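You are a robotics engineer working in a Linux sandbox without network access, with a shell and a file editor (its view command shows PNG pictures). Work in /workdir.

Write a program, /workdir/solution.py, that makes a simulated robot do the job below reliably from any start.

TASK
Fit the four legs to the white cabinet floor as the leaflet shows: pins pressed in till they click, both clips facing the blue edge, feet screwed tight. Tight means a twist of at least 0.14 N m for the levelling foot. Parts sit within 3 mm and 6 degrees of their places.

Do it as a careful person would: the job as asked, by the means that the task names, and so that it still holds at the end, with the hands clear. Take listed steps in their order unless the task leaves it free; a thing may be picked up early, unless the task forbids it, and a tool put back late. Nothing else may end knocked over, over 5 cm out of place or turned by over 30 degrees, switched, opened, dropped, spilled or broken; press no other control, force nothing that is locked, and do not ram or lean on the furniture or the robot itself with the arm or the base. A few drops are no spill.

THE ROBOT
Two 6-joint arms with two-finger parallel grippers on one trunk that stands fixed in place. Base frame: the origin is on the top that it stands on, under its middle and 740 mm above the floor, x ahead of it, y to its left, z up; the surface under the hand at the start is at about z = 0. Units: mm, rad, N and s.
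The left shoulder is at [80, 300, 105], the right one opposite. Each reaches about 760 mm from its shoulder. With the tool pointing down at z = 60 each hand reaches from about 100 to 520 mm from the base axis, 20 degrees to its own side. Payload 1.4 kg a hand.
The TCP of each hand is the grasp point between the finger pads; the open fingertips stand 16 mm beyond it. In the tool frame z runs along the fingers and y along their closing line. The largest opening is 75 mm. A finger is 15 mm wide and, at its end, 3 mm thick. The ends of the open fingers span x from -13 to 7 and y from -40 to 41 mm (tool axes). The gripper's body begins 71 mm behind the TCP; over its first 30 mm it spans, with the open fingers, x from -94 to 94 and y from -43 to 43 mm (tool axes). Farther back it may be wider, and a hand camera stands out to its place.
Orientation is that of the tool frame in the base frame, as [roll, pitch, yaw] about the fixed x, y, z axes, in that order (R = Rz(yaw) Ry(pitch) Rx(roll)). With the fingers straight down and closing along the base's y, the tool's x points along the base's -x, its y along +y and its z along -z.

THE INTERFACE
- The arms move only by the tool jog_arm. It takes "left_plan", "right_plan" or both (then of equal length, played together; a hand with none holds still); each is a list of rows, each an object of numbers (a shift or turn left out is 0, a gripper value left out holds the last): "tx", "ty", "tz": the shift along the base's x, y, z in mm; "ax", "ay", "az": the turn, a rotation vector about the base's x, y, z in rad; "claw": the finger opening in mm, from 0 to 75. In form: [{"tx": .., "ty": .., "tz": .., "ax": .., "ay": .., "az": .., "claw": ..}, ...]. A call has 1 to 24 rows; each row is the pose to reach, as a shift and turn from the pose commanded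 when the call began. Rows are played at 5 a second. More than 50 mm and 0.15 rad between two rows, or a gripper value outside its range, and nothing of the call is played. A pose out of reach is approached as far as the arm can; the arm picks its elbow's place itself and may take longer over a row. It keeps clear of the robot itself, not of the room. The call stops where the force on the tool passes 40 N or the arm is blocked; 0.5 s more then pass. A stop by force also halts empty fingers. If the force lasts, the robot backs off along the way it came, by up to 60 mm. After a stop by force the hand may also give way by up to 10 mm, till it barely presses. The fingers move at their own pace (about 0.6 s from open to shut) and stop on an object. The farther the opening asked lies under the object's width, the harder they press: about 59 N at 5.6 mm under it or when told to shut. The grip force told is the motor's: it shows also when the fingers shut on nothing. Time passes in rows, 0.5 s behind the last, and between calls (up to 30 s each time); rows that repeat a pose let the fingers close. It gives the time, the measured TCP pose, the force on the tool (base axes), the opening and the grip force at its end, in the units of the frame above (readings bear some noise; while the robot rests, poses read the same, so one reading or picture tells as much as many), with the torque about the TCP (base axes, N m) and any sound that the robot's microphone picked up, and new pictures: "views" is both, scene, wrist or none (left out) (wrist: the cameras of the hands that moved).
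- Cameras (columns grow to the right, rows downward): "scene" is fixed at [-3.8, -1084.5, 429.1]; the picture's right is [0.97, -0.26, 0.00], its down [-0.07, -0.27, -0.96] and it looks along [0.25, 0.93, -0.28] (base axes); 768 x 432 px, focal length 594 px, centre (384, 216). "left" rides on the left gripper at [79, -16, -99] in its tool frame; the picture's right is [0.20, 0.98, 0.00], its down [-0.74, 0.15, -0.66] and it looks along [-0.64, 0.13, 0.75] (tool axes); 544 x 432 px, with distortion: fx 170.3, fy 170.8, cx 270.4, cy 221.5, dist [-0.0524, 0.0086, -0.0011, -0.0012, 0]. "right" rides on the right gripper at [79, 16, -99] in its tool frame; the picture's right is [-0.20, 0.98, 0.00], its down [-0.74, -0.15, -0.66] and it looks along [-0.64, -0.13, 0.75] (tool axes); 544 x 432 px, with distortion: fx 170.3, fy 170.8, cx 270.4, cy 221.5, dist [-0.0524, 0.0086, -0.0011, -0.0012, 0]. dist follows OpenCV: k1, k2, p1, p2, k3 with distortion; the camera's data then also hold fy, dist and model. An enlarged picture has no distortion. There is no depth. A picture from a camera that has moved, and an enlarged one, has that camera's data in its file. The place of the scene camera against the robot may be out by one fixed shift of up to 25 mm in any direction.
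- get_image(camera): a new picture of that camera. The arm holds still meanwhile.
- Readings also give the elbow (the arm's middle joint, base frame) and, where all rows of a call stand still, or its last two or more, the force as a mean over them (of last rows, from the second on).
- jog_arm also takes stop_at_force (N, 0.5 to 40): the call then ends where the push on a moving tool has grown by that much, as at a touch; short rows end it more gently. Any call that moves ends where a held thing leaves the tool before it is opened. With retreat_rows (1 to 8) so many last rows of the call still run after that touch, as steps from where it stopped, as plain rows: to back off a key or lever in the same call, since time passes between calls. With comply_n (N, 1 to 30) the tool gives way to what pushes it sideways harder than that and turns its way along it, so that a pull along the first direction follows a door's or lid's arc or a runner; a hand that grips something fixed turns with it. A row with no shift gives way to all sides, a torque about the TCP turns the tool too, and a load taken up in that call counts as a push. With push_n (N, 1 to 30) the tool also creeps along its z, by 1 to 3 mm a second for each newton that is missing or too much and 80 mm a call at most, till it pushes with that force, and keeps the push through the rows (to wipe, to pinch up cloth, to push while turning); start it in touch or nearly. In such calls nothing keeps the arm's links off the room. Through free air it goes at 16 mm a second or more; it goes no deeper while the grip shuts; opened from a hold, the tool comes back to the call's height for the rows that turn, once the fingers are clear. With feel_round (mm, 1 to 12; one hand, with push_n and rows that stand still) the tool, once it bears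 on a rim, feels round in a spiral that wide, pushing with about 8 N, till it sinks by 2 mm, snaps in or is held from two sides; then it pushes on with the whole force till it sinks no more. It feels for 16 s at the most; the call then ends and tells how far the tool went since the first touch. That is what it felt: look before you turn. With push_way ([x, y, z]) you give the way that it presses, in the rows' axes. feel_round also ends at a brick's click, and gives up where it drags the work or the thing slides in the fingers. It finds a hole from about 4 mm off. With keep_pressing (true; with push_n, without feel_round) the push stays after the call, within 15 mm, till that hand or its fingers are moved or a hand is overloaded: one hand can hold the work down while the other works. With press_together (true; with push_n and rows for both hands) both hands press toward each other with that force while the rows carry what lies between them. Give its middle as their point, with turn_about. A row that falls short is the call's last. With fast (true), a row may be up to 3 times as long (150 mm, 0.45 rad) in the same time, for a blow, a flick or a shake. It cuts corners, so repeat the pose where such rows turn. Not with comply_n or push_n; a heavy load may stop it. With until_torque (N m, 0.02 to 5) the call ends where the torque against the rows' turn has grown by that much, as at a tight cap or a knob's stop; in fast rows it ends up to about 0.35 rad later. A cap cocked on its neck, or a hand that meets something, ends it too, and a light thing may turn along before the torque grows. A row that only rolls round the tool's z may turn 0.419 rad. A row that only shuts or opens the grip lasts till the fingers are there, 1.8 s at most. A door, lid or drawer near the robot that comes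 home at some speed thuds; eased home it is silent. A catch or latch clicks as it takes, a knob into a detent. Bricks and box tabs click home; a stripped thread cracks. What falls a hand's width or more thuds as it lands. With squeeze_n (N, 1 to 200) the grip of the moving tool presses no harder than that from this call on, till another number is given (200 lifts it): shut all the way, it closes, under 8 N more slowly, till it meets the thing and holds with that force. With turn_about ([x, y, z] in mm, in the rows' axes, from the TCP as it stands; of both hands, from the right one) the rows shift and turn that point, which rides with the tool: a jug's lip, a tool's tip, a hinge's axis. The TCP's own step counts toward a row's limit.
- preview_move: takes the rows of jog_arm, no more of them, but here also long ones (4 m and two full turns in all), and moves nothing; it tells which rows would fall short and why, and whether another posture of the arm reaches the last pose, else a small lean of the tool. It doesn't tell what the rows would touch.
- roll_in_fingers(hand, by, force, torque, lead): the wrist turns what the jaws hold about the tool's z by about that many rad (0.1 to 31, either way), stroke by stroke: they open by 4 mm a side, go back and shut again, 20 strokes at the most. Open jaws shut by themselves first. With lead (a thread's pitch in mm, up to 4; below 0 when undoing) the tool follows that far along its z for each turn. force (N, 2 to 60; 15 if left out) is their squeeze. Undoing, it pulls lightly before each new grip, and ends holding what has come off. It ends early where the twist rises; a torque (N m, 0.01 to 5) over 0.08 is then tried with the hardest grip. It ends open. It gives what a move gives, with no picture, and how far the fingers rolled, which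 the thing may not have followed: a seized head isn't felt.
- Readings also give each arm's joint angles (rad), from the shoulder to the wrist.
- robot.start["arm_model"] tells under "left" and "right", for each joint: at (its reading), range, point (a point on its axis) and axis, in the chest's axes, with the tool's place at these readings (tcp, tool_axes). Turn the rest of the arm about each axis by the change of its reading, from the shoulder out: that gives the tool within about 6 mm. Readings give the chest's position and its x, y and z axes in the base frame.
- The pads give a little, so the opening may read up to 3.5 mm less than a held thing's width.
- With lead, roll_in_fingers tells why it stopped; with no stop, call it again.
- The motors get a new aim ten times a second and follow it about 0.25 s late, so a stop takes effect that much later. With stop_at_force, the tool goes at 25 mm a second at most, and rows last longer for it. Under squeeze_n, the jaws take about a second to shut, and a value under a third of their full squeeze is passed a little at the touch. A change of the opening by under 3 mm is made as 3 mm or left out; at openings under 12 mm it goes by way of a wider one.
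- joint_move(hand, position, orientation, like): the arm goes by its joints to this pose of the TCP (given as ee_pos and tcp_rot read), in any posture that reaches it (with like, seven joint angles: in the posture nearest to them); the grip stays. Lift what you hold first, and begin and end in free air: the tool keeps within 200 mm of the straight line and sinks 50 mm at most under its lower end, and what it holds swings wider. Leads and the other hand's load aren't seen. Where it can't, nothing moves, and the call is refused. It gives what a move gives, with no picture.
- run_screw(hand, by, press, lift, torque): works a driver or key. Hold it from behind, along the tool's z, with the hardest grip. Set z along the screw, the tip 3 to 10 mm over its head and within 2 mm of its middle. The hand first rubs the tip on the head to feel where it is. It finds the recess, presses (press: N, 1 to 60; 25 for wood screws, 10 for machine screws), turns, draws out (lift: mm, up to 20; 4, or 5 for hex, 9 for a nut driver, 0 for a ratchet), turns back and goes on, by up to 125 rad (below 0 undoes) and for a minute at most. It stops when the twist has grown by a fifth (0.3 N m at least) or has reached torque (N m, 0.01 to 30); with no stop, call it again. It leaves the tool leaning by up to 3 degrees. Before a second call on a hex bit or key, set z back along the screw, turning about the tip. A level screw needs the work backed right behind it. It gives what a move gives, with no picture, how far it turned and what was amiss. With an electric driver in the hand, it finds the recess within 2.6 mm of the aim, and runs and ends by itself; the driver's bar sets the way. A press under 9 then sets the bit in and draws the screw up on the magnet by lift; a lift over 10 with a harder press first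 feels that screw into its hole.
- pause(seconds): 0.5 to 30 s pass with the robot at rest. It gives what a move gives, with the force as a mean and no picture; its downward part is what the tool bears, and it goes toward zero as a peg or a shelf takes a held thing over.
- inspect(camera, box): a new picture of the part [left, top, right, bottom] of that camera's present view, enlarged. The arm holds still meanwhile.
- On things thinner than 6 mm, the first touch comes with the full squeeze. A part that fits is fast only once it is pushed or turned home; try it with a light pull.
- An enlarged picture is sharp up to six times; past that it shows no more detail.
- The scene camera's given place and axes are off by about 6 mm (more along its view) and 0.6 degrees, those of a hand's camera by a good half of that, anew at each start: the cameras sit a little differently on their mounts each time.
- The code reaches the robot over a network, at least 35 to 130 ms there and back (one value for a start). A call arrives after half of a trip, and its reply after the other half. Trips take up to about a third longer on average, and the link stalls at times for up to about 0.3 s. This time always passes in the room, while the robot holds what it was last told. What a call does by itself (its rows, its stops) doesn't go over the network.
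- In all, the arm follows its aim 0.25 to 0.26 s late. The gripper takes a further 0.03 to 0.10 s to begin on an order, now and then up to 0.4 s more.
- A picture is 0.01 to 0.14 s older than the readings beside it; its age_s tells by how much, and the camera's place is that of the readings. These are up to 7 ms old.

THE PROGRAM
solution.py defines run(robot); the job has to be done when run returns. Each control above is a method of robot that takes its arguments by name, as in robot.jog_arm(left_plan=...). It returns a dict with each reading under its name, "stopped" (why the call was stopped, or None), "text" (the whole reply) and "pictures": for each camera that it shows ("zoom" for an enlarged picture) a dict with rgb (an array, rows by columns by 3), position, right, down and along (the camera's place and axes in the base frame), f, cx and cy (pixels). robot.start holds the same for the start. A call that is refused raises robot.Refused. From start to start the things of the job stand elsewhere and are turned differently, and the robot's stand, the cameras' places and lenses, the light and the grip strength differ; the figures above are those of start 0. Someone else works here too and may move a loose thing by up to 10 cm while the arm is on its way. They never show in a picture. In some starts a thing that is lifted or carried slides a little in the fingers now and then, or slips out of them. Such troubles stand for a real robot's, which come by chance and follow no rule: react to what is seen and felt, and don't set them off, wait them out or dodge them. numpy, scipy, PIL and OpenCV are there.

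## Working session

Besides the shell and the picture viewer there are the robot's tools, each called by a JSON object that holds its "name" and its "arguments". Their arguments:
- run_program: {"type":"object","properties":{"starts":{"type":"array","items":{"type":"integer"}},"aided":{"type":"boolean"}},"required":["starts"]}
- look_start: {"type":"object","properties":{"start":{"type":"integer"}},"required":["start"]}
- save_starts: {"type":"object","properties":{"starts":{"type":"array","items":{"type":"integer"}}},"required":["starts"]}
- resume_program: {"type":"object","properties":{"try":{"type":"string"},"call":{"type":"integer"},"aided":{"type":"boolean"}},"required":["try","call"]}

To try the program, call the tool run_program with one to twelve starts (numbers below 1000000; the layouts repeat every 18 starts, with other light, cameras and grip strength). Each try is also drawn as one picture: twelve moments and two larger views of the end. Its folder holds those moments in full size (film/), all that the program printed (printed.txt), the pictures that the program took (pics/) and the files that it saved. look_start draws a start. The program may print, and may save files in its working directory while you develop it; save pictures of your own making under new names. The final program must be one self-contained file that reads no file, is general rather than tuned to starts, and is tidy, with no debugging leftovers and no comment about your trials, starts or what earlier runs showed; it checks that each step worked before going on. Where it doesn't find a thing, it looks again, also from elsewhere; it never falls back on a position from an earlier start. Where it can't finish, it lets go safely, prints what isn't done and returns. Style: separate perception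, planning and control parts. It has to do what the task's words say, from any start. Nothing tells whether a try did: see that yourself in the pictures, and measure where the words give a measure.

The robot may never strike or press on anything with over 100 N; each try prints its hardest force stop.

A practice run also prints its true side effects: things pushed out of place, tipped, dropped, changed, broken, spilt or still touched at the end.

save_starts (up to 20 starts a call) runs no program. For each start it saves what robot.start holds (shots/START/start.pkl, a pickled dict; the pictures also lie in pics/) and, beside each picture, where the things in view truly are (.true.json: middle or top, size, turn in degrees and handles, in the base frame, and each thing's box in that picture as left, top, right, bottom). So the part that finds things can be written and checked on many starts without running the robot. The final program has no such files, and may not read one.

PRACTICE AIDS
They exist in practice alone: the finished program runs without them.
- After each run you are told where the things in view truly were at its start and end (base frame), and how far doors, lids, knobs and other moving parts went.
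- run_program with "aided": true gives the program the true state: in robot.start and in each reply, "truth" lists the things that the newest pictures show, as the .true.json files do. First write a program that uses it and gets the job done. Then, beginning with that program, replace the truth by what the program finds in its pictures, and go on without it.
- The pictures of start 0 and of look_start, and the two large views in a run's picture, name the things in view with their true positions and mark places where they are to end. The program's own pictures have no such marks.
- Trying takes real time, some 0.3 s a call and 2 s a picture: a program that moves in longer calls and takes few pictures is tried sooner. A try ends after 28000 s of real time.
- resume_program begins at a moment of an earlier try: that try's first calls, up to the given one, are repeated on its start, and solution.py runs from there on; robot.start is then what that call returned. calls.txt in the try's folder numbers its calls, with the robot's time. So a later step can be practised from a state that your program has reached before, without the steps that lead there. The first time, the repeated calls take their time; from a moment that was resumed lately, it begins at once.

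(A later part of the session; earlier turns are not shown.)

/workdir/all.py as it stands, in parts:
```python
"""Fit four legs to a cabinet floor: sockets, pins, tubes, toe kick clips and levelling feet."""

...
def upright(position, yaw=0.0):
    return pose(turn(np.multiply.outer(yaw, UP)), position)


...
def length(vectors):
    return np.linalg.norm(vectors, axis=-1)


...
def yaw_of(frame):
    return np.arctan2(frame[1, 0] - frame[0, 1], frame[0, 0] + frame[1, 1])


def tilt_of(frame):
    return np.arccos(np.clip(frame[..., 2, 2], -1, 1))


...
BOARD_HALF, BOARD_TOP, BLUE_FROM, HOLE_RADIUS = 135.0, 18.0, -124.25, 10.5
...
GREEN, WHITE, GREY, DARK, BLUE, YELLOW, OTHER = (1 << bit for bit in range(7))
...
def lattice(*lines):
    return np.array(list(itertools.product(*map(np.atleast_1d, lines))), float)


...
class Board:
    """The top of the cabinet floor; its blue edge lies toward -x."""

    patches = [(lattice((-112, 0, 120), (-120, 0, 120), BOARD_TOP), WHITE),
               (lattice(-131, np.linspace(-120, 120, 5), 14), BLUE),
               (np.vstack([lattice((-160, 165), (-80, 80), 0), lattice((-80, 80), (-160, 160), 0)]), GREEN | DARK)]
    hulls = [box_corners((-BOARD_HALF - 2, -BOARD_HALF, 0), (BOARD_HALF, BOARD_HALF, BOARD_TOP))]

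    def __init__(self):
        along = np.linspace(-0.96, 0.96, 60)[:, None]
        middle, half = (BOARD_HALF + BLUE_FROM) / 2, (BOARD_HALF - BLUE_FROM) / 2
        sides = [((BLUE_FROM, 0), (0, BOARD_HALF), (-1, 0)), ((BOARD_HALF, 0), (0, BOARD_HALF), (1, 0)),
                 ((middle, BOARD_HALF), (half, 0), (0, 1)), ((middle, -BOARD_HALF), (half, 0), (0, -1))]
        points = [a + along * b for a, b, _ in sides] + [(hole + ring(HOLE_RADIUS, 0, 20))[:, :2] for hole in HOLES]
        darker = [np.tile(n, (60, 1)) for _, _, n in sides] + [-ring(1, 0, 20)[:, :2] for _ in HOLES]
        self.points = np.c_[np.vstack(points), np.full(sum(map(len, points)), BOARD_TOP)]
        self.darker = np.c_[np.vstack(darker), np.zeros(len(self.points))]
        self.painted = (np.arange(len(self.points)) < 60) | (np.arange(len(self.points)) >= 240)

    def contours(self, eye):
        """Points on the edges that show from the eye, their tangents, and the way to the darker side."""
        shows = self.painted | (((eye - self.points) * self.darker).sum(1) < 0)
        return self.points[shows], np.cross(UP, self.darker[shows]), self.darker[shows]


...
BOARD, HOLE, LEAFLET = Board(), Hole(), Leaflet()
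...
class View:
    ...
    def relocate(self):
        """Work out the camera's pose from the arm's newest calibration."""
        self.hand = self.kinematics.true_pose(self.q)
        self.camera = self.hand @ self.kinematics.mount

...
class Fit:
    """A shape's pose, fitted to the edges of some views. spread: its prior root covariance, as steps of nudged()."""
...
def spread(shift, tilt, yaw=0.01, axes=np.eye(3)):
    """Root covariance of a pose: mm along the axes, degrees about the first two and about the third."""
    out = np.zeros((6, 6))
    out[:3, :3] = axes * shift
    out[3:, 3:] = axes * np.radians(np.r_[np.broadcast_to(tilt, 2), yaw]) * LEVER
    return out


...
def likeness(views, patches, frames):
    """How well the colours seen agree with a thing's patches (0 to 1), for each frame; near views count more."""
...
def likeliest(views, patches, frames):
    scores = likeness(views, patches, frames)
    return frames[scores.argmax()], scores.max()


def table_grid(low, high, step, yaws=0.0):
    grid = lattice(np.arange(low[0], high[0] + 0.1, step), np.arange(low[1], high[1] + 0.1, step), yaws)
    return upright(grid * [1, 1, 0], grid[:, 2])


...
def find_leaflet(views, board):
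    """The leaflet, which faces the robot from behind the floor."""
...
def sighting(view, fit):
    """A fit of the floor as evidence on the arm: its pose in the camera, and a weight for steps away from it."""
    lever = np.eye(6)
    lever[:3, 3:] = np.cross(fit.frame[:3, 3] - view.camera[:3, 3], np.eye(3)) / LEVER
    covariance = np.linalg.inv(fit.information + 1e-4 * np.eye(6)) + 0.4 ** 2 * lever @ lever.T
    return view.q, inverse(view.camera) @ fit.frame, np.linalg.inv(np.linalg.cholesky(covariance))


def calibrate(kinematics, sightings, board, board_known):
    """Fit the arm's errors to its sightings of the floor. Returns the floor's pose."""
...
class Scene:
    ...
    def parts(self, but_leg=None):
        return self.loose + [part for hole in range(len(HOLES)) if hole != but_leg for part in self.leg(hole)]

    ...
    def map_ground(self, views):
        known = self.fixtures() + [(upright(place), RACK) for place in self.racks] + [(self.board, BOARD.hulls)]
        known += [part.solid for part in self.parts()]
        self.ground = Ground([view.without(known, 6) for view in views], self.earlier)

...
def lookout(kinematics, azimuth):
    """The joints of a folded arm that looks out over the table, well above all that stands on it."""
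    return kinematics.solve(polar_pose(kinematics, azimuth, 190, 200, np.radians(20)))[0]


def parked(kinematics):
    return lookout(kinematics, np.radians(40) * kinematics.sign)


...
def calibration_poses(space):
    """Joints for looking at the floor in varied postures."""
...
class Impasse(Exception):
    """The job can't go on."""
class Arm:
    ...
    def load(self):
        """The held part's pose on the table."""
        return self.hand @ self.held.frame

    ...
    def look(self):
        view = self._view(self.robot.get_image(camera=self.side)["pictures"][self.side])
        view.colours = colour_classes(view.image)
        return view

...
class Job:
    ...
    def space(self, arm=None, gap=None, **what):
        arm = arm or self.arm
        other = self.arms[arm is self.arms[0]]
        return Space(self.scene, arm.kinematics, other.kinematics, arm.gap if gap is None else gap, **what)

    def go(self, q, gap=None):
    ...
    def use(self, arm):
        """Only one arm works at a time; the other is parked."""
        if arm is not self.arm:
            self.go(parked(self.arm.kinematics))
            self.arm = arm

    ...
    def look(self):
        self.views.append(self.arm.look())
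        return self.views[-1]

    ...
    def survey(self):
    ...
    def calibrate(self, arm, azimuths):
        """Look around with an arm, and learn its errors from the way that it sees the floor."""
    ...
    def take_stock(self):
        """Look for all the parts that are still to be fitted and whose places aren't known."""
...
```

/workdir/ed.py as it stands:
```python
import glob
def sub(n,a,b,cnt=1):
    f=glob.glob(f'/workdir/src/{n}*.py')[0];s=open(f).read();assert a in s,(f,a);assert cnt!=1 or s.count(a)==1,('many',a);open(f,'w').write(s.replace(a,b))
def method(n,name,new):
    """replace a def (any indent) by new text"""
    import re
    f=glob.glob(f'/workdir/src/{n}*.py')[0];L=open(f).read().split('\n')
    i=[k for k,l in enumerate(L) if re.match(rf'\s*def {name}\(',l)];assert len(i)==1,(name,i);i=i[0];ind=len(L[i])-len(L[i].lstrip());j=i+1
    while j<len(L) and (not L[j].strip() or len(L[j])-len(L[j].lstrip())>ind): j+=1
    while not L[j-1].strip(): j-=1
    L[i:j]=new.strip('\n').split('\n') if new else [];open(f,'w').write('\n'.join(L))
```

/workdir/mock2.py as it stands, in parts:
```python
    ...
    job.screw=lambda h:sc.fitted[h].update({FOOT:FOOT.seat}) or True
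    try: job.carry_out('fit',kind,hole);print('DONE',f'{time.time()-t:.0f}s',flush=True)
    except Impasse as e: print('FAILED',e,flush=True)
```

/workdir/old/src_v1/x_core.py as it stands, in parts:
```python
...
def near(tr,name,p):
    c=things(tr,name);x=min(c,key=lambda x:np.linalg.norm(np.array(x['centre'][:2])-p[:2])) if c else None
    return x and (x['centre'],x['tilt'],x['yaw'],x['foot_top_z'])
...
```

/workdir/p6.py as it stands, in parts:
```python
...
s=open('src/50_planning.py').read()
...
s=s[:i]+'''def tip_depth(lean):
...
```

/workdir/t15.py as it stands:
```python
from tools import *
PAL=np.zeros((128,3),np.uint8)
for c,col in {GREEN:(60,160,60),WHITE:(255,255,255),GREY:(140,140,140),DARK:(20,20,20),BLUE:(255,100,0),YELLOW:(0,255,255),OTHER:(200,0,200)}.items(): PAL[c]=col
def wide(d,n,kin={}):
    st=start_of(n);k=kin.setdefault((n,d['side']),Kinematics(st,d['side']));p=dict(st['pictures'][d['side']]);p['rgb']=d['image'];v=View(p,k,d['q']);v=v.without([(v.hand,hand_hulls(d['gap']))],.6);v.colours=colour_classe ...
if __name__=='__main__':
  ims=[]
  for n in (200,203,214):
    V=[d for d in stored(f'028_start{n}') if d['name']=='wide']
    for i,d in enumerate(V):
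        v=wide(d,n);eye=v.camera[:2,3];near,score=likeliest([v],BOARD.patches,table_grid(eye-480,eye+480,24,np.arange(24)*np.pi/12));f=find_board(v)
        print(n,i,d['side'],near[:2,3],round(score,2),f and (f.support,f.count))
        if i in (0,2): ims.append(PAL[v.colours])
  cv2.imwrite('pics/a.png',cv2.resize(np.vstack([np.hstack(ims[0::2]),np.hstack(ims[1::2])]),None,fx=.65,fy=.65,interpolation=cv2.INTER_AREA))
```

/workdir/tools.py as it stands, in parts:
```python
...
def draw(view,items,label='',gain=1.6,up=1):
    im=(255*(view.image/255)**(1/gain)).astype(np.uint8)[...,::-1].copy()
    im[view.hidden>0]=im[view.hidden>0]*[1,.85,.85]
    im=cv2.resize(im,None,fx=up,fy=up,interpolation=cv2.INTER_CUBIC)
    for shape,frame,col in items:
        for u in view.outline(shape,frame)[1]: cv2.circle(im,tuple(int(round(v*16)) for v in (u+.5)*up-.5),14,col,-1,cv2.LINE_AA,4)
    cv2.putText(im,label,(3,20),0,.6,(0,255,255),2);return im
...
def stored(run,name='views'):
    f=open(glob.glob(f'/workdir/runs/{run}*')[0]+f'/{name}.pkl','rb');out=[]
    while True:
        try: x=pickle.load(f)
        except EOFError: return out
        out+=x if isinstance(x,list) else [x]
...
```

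```bash
cd /workdir && cat > t16.py <<'EOF'
from t15 import *
import os
sets=[]
for run in sorted(glob.glob('runs/02[68]_*')):
    n=int(run[-3:]);V=[d for d in stored(run[5:]) if d['name']=='wide' and d['n']<17]
    L=open(run+'/out.txt').read().split('\n');last=next((i for i,l in enumerate(L) if 'take_stock' in l),len(L));cnt=sum(' wide' in l for l in L[:last])
    sets.append((n,V[:cnt]))
pickle.dump(sets,open('tmp/survey.pkl','wb'));print([(n,len(v)) for n,v in sets])
n=200
for d in dict(sets)[200][:2]:
    v=wide(d,n);eye=v.camera[:2,3];near,score=likeliest([v],BOARD.patches,table_grid(eye-480,eye+480,24,np.arange(24)*np.pi/12));print(near[:2,3],np.degrees(yaw_of(near)),score)
    frames = near @ table_grid((-24, -24), (24, 24), 6, np.radians(np.arange(-9, 10, 3)));near,score=likeliest([v],BOARD.patches,frames);print(near[:2,3],np.degrees(yaw_of(near)),score)
    f=Fit(BOARD,[v],near,spread(25,4,5),reaches=(25,17,12,8,5,3,2,2));print(f.support,f.count,f.doubt,f.frame[:3,3],np.degrees(tilt_of(f.frame)))
    ims=globals().setdefault('ims',[]);ims.append(draw(v,[(BOARD,near,(0,255,0)),(BOARD,f.frame,(0,0,255))]))
cv2.imwrite('pics/a.png',np.hstack(ims))
EOF
python t16.py
```

```text
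[(108, 17), (109, 9), (110, 9), (111, 9), (113, 17), (115, 9), (116, 9), (117, 17), (119, 9), (120, 9), (121, 17), (124, 17), (198, 17), (199, 9), (200, 4), (201, 9), (203, 4), (205, 9), (207, 17), (209, 9), (210, 9), (211, 17), (212, 9), (214, 17)]
[297.99 419.14] 45.00000000000001 0.5060876468026007
[285.26 423.39] 48.00000000000001 0.5060887479959612
0.107853696 29.76762 [0.69 0.91 1.87 2.25 2.41 1.38] [276.27 421.38   2.97] 3.37942916253945
[292.44 403.81] 0.0 0.6768319327505515
[298.44 403.81] 3.0000000000000004 0.7101753051193723
1.0 101.0 [0.91 1.03 2.99 2.69 2.38 1.27] [308.02 402.98  -0.29] 2.5712781518062995
```

View /workdir/pics/a.png

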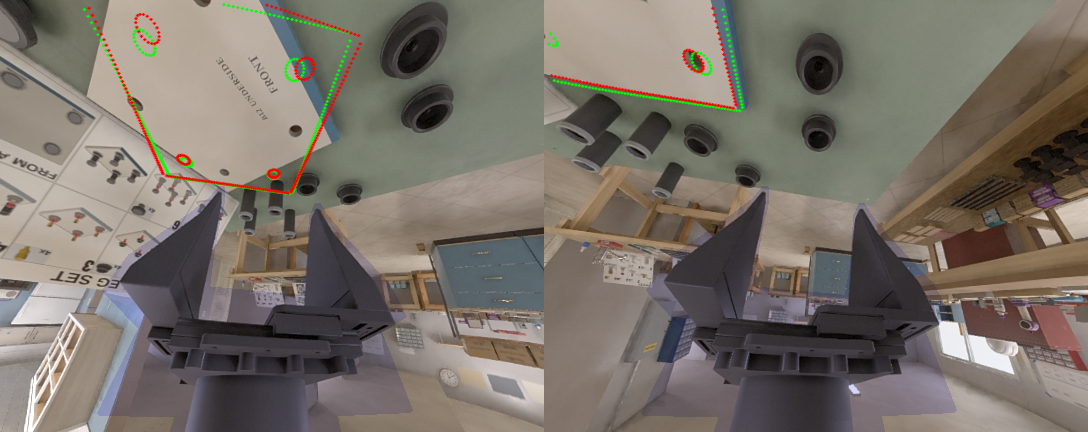

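```bash
cd /workdir && cat > p7.py <<'EOF'
from ed import *
method('30','find_board','''
def board_guesses(views, frames, count):
    """Some distinct frames at which the colours look most like the floor; its thin blue edge is made to look broad."""
    views = [copy.copy(view) for view in views]
    for view in views:
        view.colours = view.colours | cv2.dilate(view.colours & BLUE, np.ones((17, 17)))
    scores = likeness(views, BOARD.patches, frames)
    for _ in range(count):
        if scores.max() > 0.4:
            best = frames[scores.argmax()]
            scores[length(frames[:, :2, 3] - best[:2, 3]) + 120 * length(frames[:, :2, 0] - best[:2, 0]) < 36] = 0
            yield best


def find_board(view, near):
    """The cabinet floor near a pose, in one wide picture; None if it doesn't show well."""
    guesses = board_guesses([view], near @ table_grid((-56, -56), (56, 56), 8, np.radians(np.arange(-15, 16, 5))), 3)
    for guess in itertools.chain([near], guesses):
        for reaches in (12, 8, 5, 3, 2, 2), (25, 17, 12, 8, 5, 3, 2, 2):
            fit = Fit(BOARD, [view], guess, spread(25, 4, 5), reaches=reaches)
            if fit.support > 0.8 and fit.count > 90 and fit.doubt.max() < 4:
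                return fit
    return None


def seek_board(views):
    """The pose of the cabinet floor, sought all over the table in wide pictures; None if it isn't found."""
    eye = np.mean([view.camera[:2, 3] for view in views], 0)
    for guess in board_guesses(views, table_grid(eye - 500, eye + 500, 20, np.radians(np.arange(0, 360, 12))), 6):
        for view in views:
            fit = find_board(view, guess)
            if fit and likeness([view], BOARD.patches, fit.frame[None])[0] > 0.6:
                return upright(fit.frame[:3, 3] * [1, 1, 0], yaw_of(fit.frame))
    return None
''')
sub('20','''    patches = [(lattice((-112, 0, 120), (-120, 0, 120), BOARD_TOP), WHITE),
               (lattice(-131, np.linspace(-120, 120, 5), 14), BLUE),''','''    patches = [(lattice((-112, -40, 40, 120), (-120, -40, 40, 120), BOARD_TOP), WHITE),
               (lattice(-130, np.linspace(-120, 120, 9), 16), BLUE),''')
EOF
python p7.py; cat > t17.py <<'EOF'
from t15 import *
for n,V in pickle.load(open('tmp/survey.pkl','rb')):
    t=time.time();kin={};views=[wide(d,n,kin) for d in V];b=[x for d in V for x in d['truth'] if x['name']=='cabinet floor'][0]
    board=seek_board(views[:4]);s=f'{n} '
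    if board is None: print(n,'NONE');continue
    s+=f"{board[:2,3]-b['centre'][:2]} {np.degrees(yaw_of(board))-b['yaw']-90:.0f} {time.time()-t:.0f}s "
    for side in ('left','right'):
        S=[];mine=[v for v,d in zip(views,V) if d['side']==side];s+=' | '
        for v in mine:
            v.relocate();f=find_board(v,board);s+=f'{f.count:.0f}/{f.support:.1f} ' if f else '- '
            if f: S.append(sighting(v,f));board=calibrate(v.kinematics,S,board,side=='right')
    print(s.replace('/1.0',''),f'{time.time()-t:.0f}s',flush=True)
EOF
python t17.py
```

```text
108 [-13.02 -18.28] 1 2s  | - - 149 247 282 270 280 233 227  | - 113 220/0.9 280 265 281 233 141/0.9  3s
109 [ 5.45 17.92] 2 2s  | 182 - 223 197 266 211 274 218 199  |  2s
110 [ -4.86 -15.33] 2 1s  | 250 107 320 - 235 213 265 232 180  |  2s
111 [-2.27  3.61] -0 1s  | 242 - 316 102 239 202 283 231 173  |  2s
113 [  6.28 -10.47] 5 1s  | - - 145 250 282 271 272 235 179  | - - 214 281 260 282 234 141  2s
115 [-5.25 -2.09] -0 1s  | 152 - 297 286 273 198 250 205 265  |  2s
116 [-7.66  7.54] -0 2s  | 235 - 313 179 242 201 283 227 171  |  2s
117 [-6.61 -9.42] 3 2s  | - - 274 320 271 219 240 204 279  | - - 198 233 211 225 204 181  3s
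119 [ -6.05 -13.68] -1 2s  | 231 - 317 182 242 196 275 216 195  |  2s
120 [ 3.16 18.55] 2 1s  | 145 - 224/0.9 237 264 183 230/0.9 205 246  |  2s
121 [-0.64 -6.92] 0 2s  | - - 144 250 283 270 271 234 228  | - - 204/0.9 276 261 281 232 132/0.9  3s
124 [-6.67 16.6 ] -2 2s  | - - 137 256 283 269 272 232 200  | - - 207/0.9 264/0.9 239/0.9 258 220 177/0.9  3s
198 [-17.77  -4.97] 1 1s  | - - 147 250 279 257 268 228 238  | - 104 234 277 263 269 227 151  2s
199 [ 0.31 16.49] 2 1s  | 176 - 222 194 261 198 270 219 198  |  2s
200 [ -3.52 -15.25] 1 1s  | 250 101 300 -  |  1s
201 [-0.09  9.68] -1 1s  | 239 - 315 100 240 198 275 232 179  |  2s
203 [-1.39 -6.17] 5 2s  | - - 132 220/0.9  |  2s
205 [-10.15  -0.8 ] -0 1s  | 152 - 301 289 272 196 247 206 270  |  2s
207 [  1.22 -12.33] 3 2s  | - - 279 316 270 229 242 208 276  | - - 199 235 214 225 207 184  2s
209 [ 0.14 -9.73] -1 1s  | 233 - 320 183 240 200 276 223 200  |  2s
210 [ 2.63 17.9 ] 2 1s  | 153 - 272 238 269 194 250 206 256  |  2s
211 [-2.77 -5.28] 1 2s  | - - 143 250 284 271 274 232 226  | - 105 216 280 259 273 230 137  2s
212 [ 6.33 17.18] 1 1s  | 154 - 245 241 280 208 255 214 244  |  2s
214 [-2.76 16.56] -2 2s  | - - - 260 281 267 278 234 202  | - - 230 279 251 270 235 196  3s
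```

```bash
cd /workdir && cat > p8.py <<'EOF'
from ed import *
method('70','survey','''
    def survey(self):
        """Find the floor, calibrate each arm that can reach it, and take stock of the parts."""
        scene, (left, right) = self.scene, self.arms
        for self.arm in right, left:
            self.go(parked(self.arm.kinematics))
        for arm, azimuths in (left, (45, 90, 0, -45)), (left, (-65, -25, 20, 65)), (right, (45, 0, -45, -90)):
            if scene.board is None:
                self.look_around(arm, azimuths)
                scene.board = seek_board(self.views)
        if scene.board is None:
            raise Impasse("the cabinet floor was not found")
        for arm in self.arms:
            if length(scene.board[:2, 3] - arm.kinematics.base) < 570:
                self.calibrate(arm)
        if not self.ready:
            raise Impasse("the cabinet floor was not seen well")
        scene.leaflet = find_leaflet(self.views, scene.board)
        scene.map_ground(self.views)
        self.take_stock()

    def look_around(self, arm, azimuths):
        self.use(arm)
        for azimuth in np.radians(azimuths):
            self.go(lookout(arm.kinematics, azimuth))
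            self.look()
''')
method('70','calibrate','''
    def calibrate(self, arm):
        """Learn an arm's errors from the way that it sees the floor in varied postures."""
        scene, sightings = self.scene, []

        def sight(view):
            fit = view.kinematics is arm.kinematics and find_board(view, scene.board)
            if fit:
                sightings.append(sighting(view, fit))
                scene.board = calibrate(arm.kinematics, sightings, scene.board, bool(self.ready))
                for each in self.views:
                    each.relocate()

        if not any(view.kinematics is arm.kinematics for view in self.views):
            self.look_around(arm, arm.kinematics.sign * np.array([40, 0, -45]))
        for view in self.views:
            sight(view)
        scene.leaflet = find_leaflet(self.views, scene.board)
        self.use(arm)
        for q in calibration_poses(self.space()):
            with contextlib.suppress(Setback):
                self.go(q)
                sight(self.look())
        if len(sightings) >= 4:
            self.ready.append(arm)
''')
EOF
python p8.py; cat > lg.sh <<'EOF'
#!/bin/bash
# lg.sh RUN : the story of a run
grep -n "carry_out\|SETBACK\|DROP\|FOUND\|STOPPED\|plan_fetch\|HEARD thud\|set_down\|END\|Traceback\|take_stock" /workdir/runs/$1/out.txt | sed 's/  */ /g' | cut -c1-${2:-150}
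EOF
chmod +x lg.sh; ./lg.sh 028_start211 | head -60
```

```text
55: take_stock [c38 t58 r123]
146: SETBACK there is no free way
155:carry_out fit socket 2 [c84 t121 r313]
157: plan_fetch (left socket@[284.6 250.9 0. ] lean0q0)
173: DROP socket [300.4 151.1 37.3]y48 tilt 0
175: SETBACK let go
182: take_stock [c96 t145 r371]
192: FOUND socket@[300.4 151.7 18. ] tilt 0 socket:[306, 149] z[18, 53] t0 y-46
193: plan_fetch (left socket@[300.4 151.7 18. ] lean0q0)
247:carry_out fit socket 1 [c136 t195 r480]
249: plan_fetch (left socket@[211. 262.9 0. ] lean0q0)
268: DROP socket [246.2 202.2 52.3]y-19 tilt 34
270: SETBACK let go
277: take_stock [c151 t218 r525]
289: SETBACK there is no free way
293: SETBACK a place can't be looked at
314: SETBACK there is no free way
342: SETBACK there is no free way
346: SETBACK a place can't be looked at
362: SETBACK there is no free way
388: SETBACK there is no free way
440: SETBACK the left hand met something (left hand out of reach, approached as far as the arm can)
450: SETBACK there is no free way
464: SETBACK there is no free way
467: SETBACK there is no free way
470: SETBACK there is no free way
473: SETBACK there is no free way
475: NOT FOUND
476: plan_fetch (left socket@[199.7 354.1 0. ] lean0q0)
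479: SETBACK there is no free way
484: NOT FOUND
485: plan_fetch (left socket@[199.7 354.1 0. ] lean0q0)
488: SETBACK there is no free way
493: NOT FOUND
494: plan_fetch (left socket@[199.7 354.1 0. ] lean0q0)
497: SETBACK there is no free way
502: NOT FOUND
503: plan_fetch (left socket@[199.7 354.1 0. ] lean0q0)
506: SETBACK there is no free way
511: NOT FOUND
512: plan_fetch (left socket@[199.7 354.1 0. ] lean0q0)
515: SETBACK there is no free way
520: NOT FOUND
521: plan_fetch (left socket@[199.7 354.1 0. ] lean0q0)
524: SETBACK there is no free way
529: NOT FOUND
530: plan_fetch (left socket@[199.7 354.1 0. ] lean0q0)
533: SETBACK there is no free way
538: NOT FOUND
539: plan_fetch (left socket@[199.7 354.1 0. ] lean0q0)
542: SETBACK there is no free way
547: NOT FOUND
548: plan_fetch (left socket@[199.7 354.1 0. ] lean0q0)
551: SETBACK there is no free way
552: SETBACK there is no free way
554: SETBACK there is no free way
555:END 232 425.7 1150.16543507576 cpu 244.477369117 MB 175
```

```bash
cd /workdir && ls && wc -l src/* && cat build.sh && cat lg.sh
```

```text
all.py
an1.py
an10.py
an11.py
an12.py
an13.py
an14.py
an15.py
an16.py
an17.py
an2.py
an3.py
an4.py
an5.py
an6.py
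an7.py
an8.py
an9.py
build.sh
cal.pkl
cal2.pkl
ed.py
exp.py
exp_head.py
exp_leg.py
exp_old1.py
fit1.pkl
kin.py
lg.sh
lib0.py
m18.sh
mkx.sh
mock.py
mock2.py
mont.py
old
p1.py
p2.py
p3.py
p4.py
p5.py
p6.py
p7.py
p8.py
pics
plot.py
runs
shots
showlog.py
solution.py
src
start0
sv.py
t1.py
t10.py
t11.py
t12.py
t13.py
t14.py
t15.py
t16.py
t17.py
t2.py
t3.py
t4.py
t5.py
t6.py
t7.py
t8.py
t9.py
tmp
tools.py
vis0.py
x1.py
x2.py
x3.py
   240 src/10_geometry.py
   271 src/20_shapes.py
   371 src/30_vision.py
   166 src/40_scene.py
   446 src/50_planning.py
   145 src/60_control.py
   564 src/70_job.py
   147 src/dev.py
  2350 total
#!/bin/bash
# build.sh final | dev [resume pickle] ; EXTRA=file appends an experiment
cd /workdir
if [ "$1" = final ]; then cat src/[1-9]*.py > solution.py
else (cat src/[1-9]*.py; echo; echo "RESUME='$2'"; echo "SNAP=${SNAP:-1}"; cat src/dev.py; [ -n "$EXTRA" ] && cat $EXTRA) > solution.py; fi
python -c "import solution" && wc -l solution.py
#!/bin/bash
# lg.sh RUN : the story of a run
grep -n "carry_out\|SETBACK\|DROP\|FOUND\|STOPPED\|plan_fetch\|HEARD thud\|set_down\|END\|Traceback\|take_stock" /workdir/runs/$1/out.txt | sed 's/  */ /g' | cut -c1-${2:-150}
```

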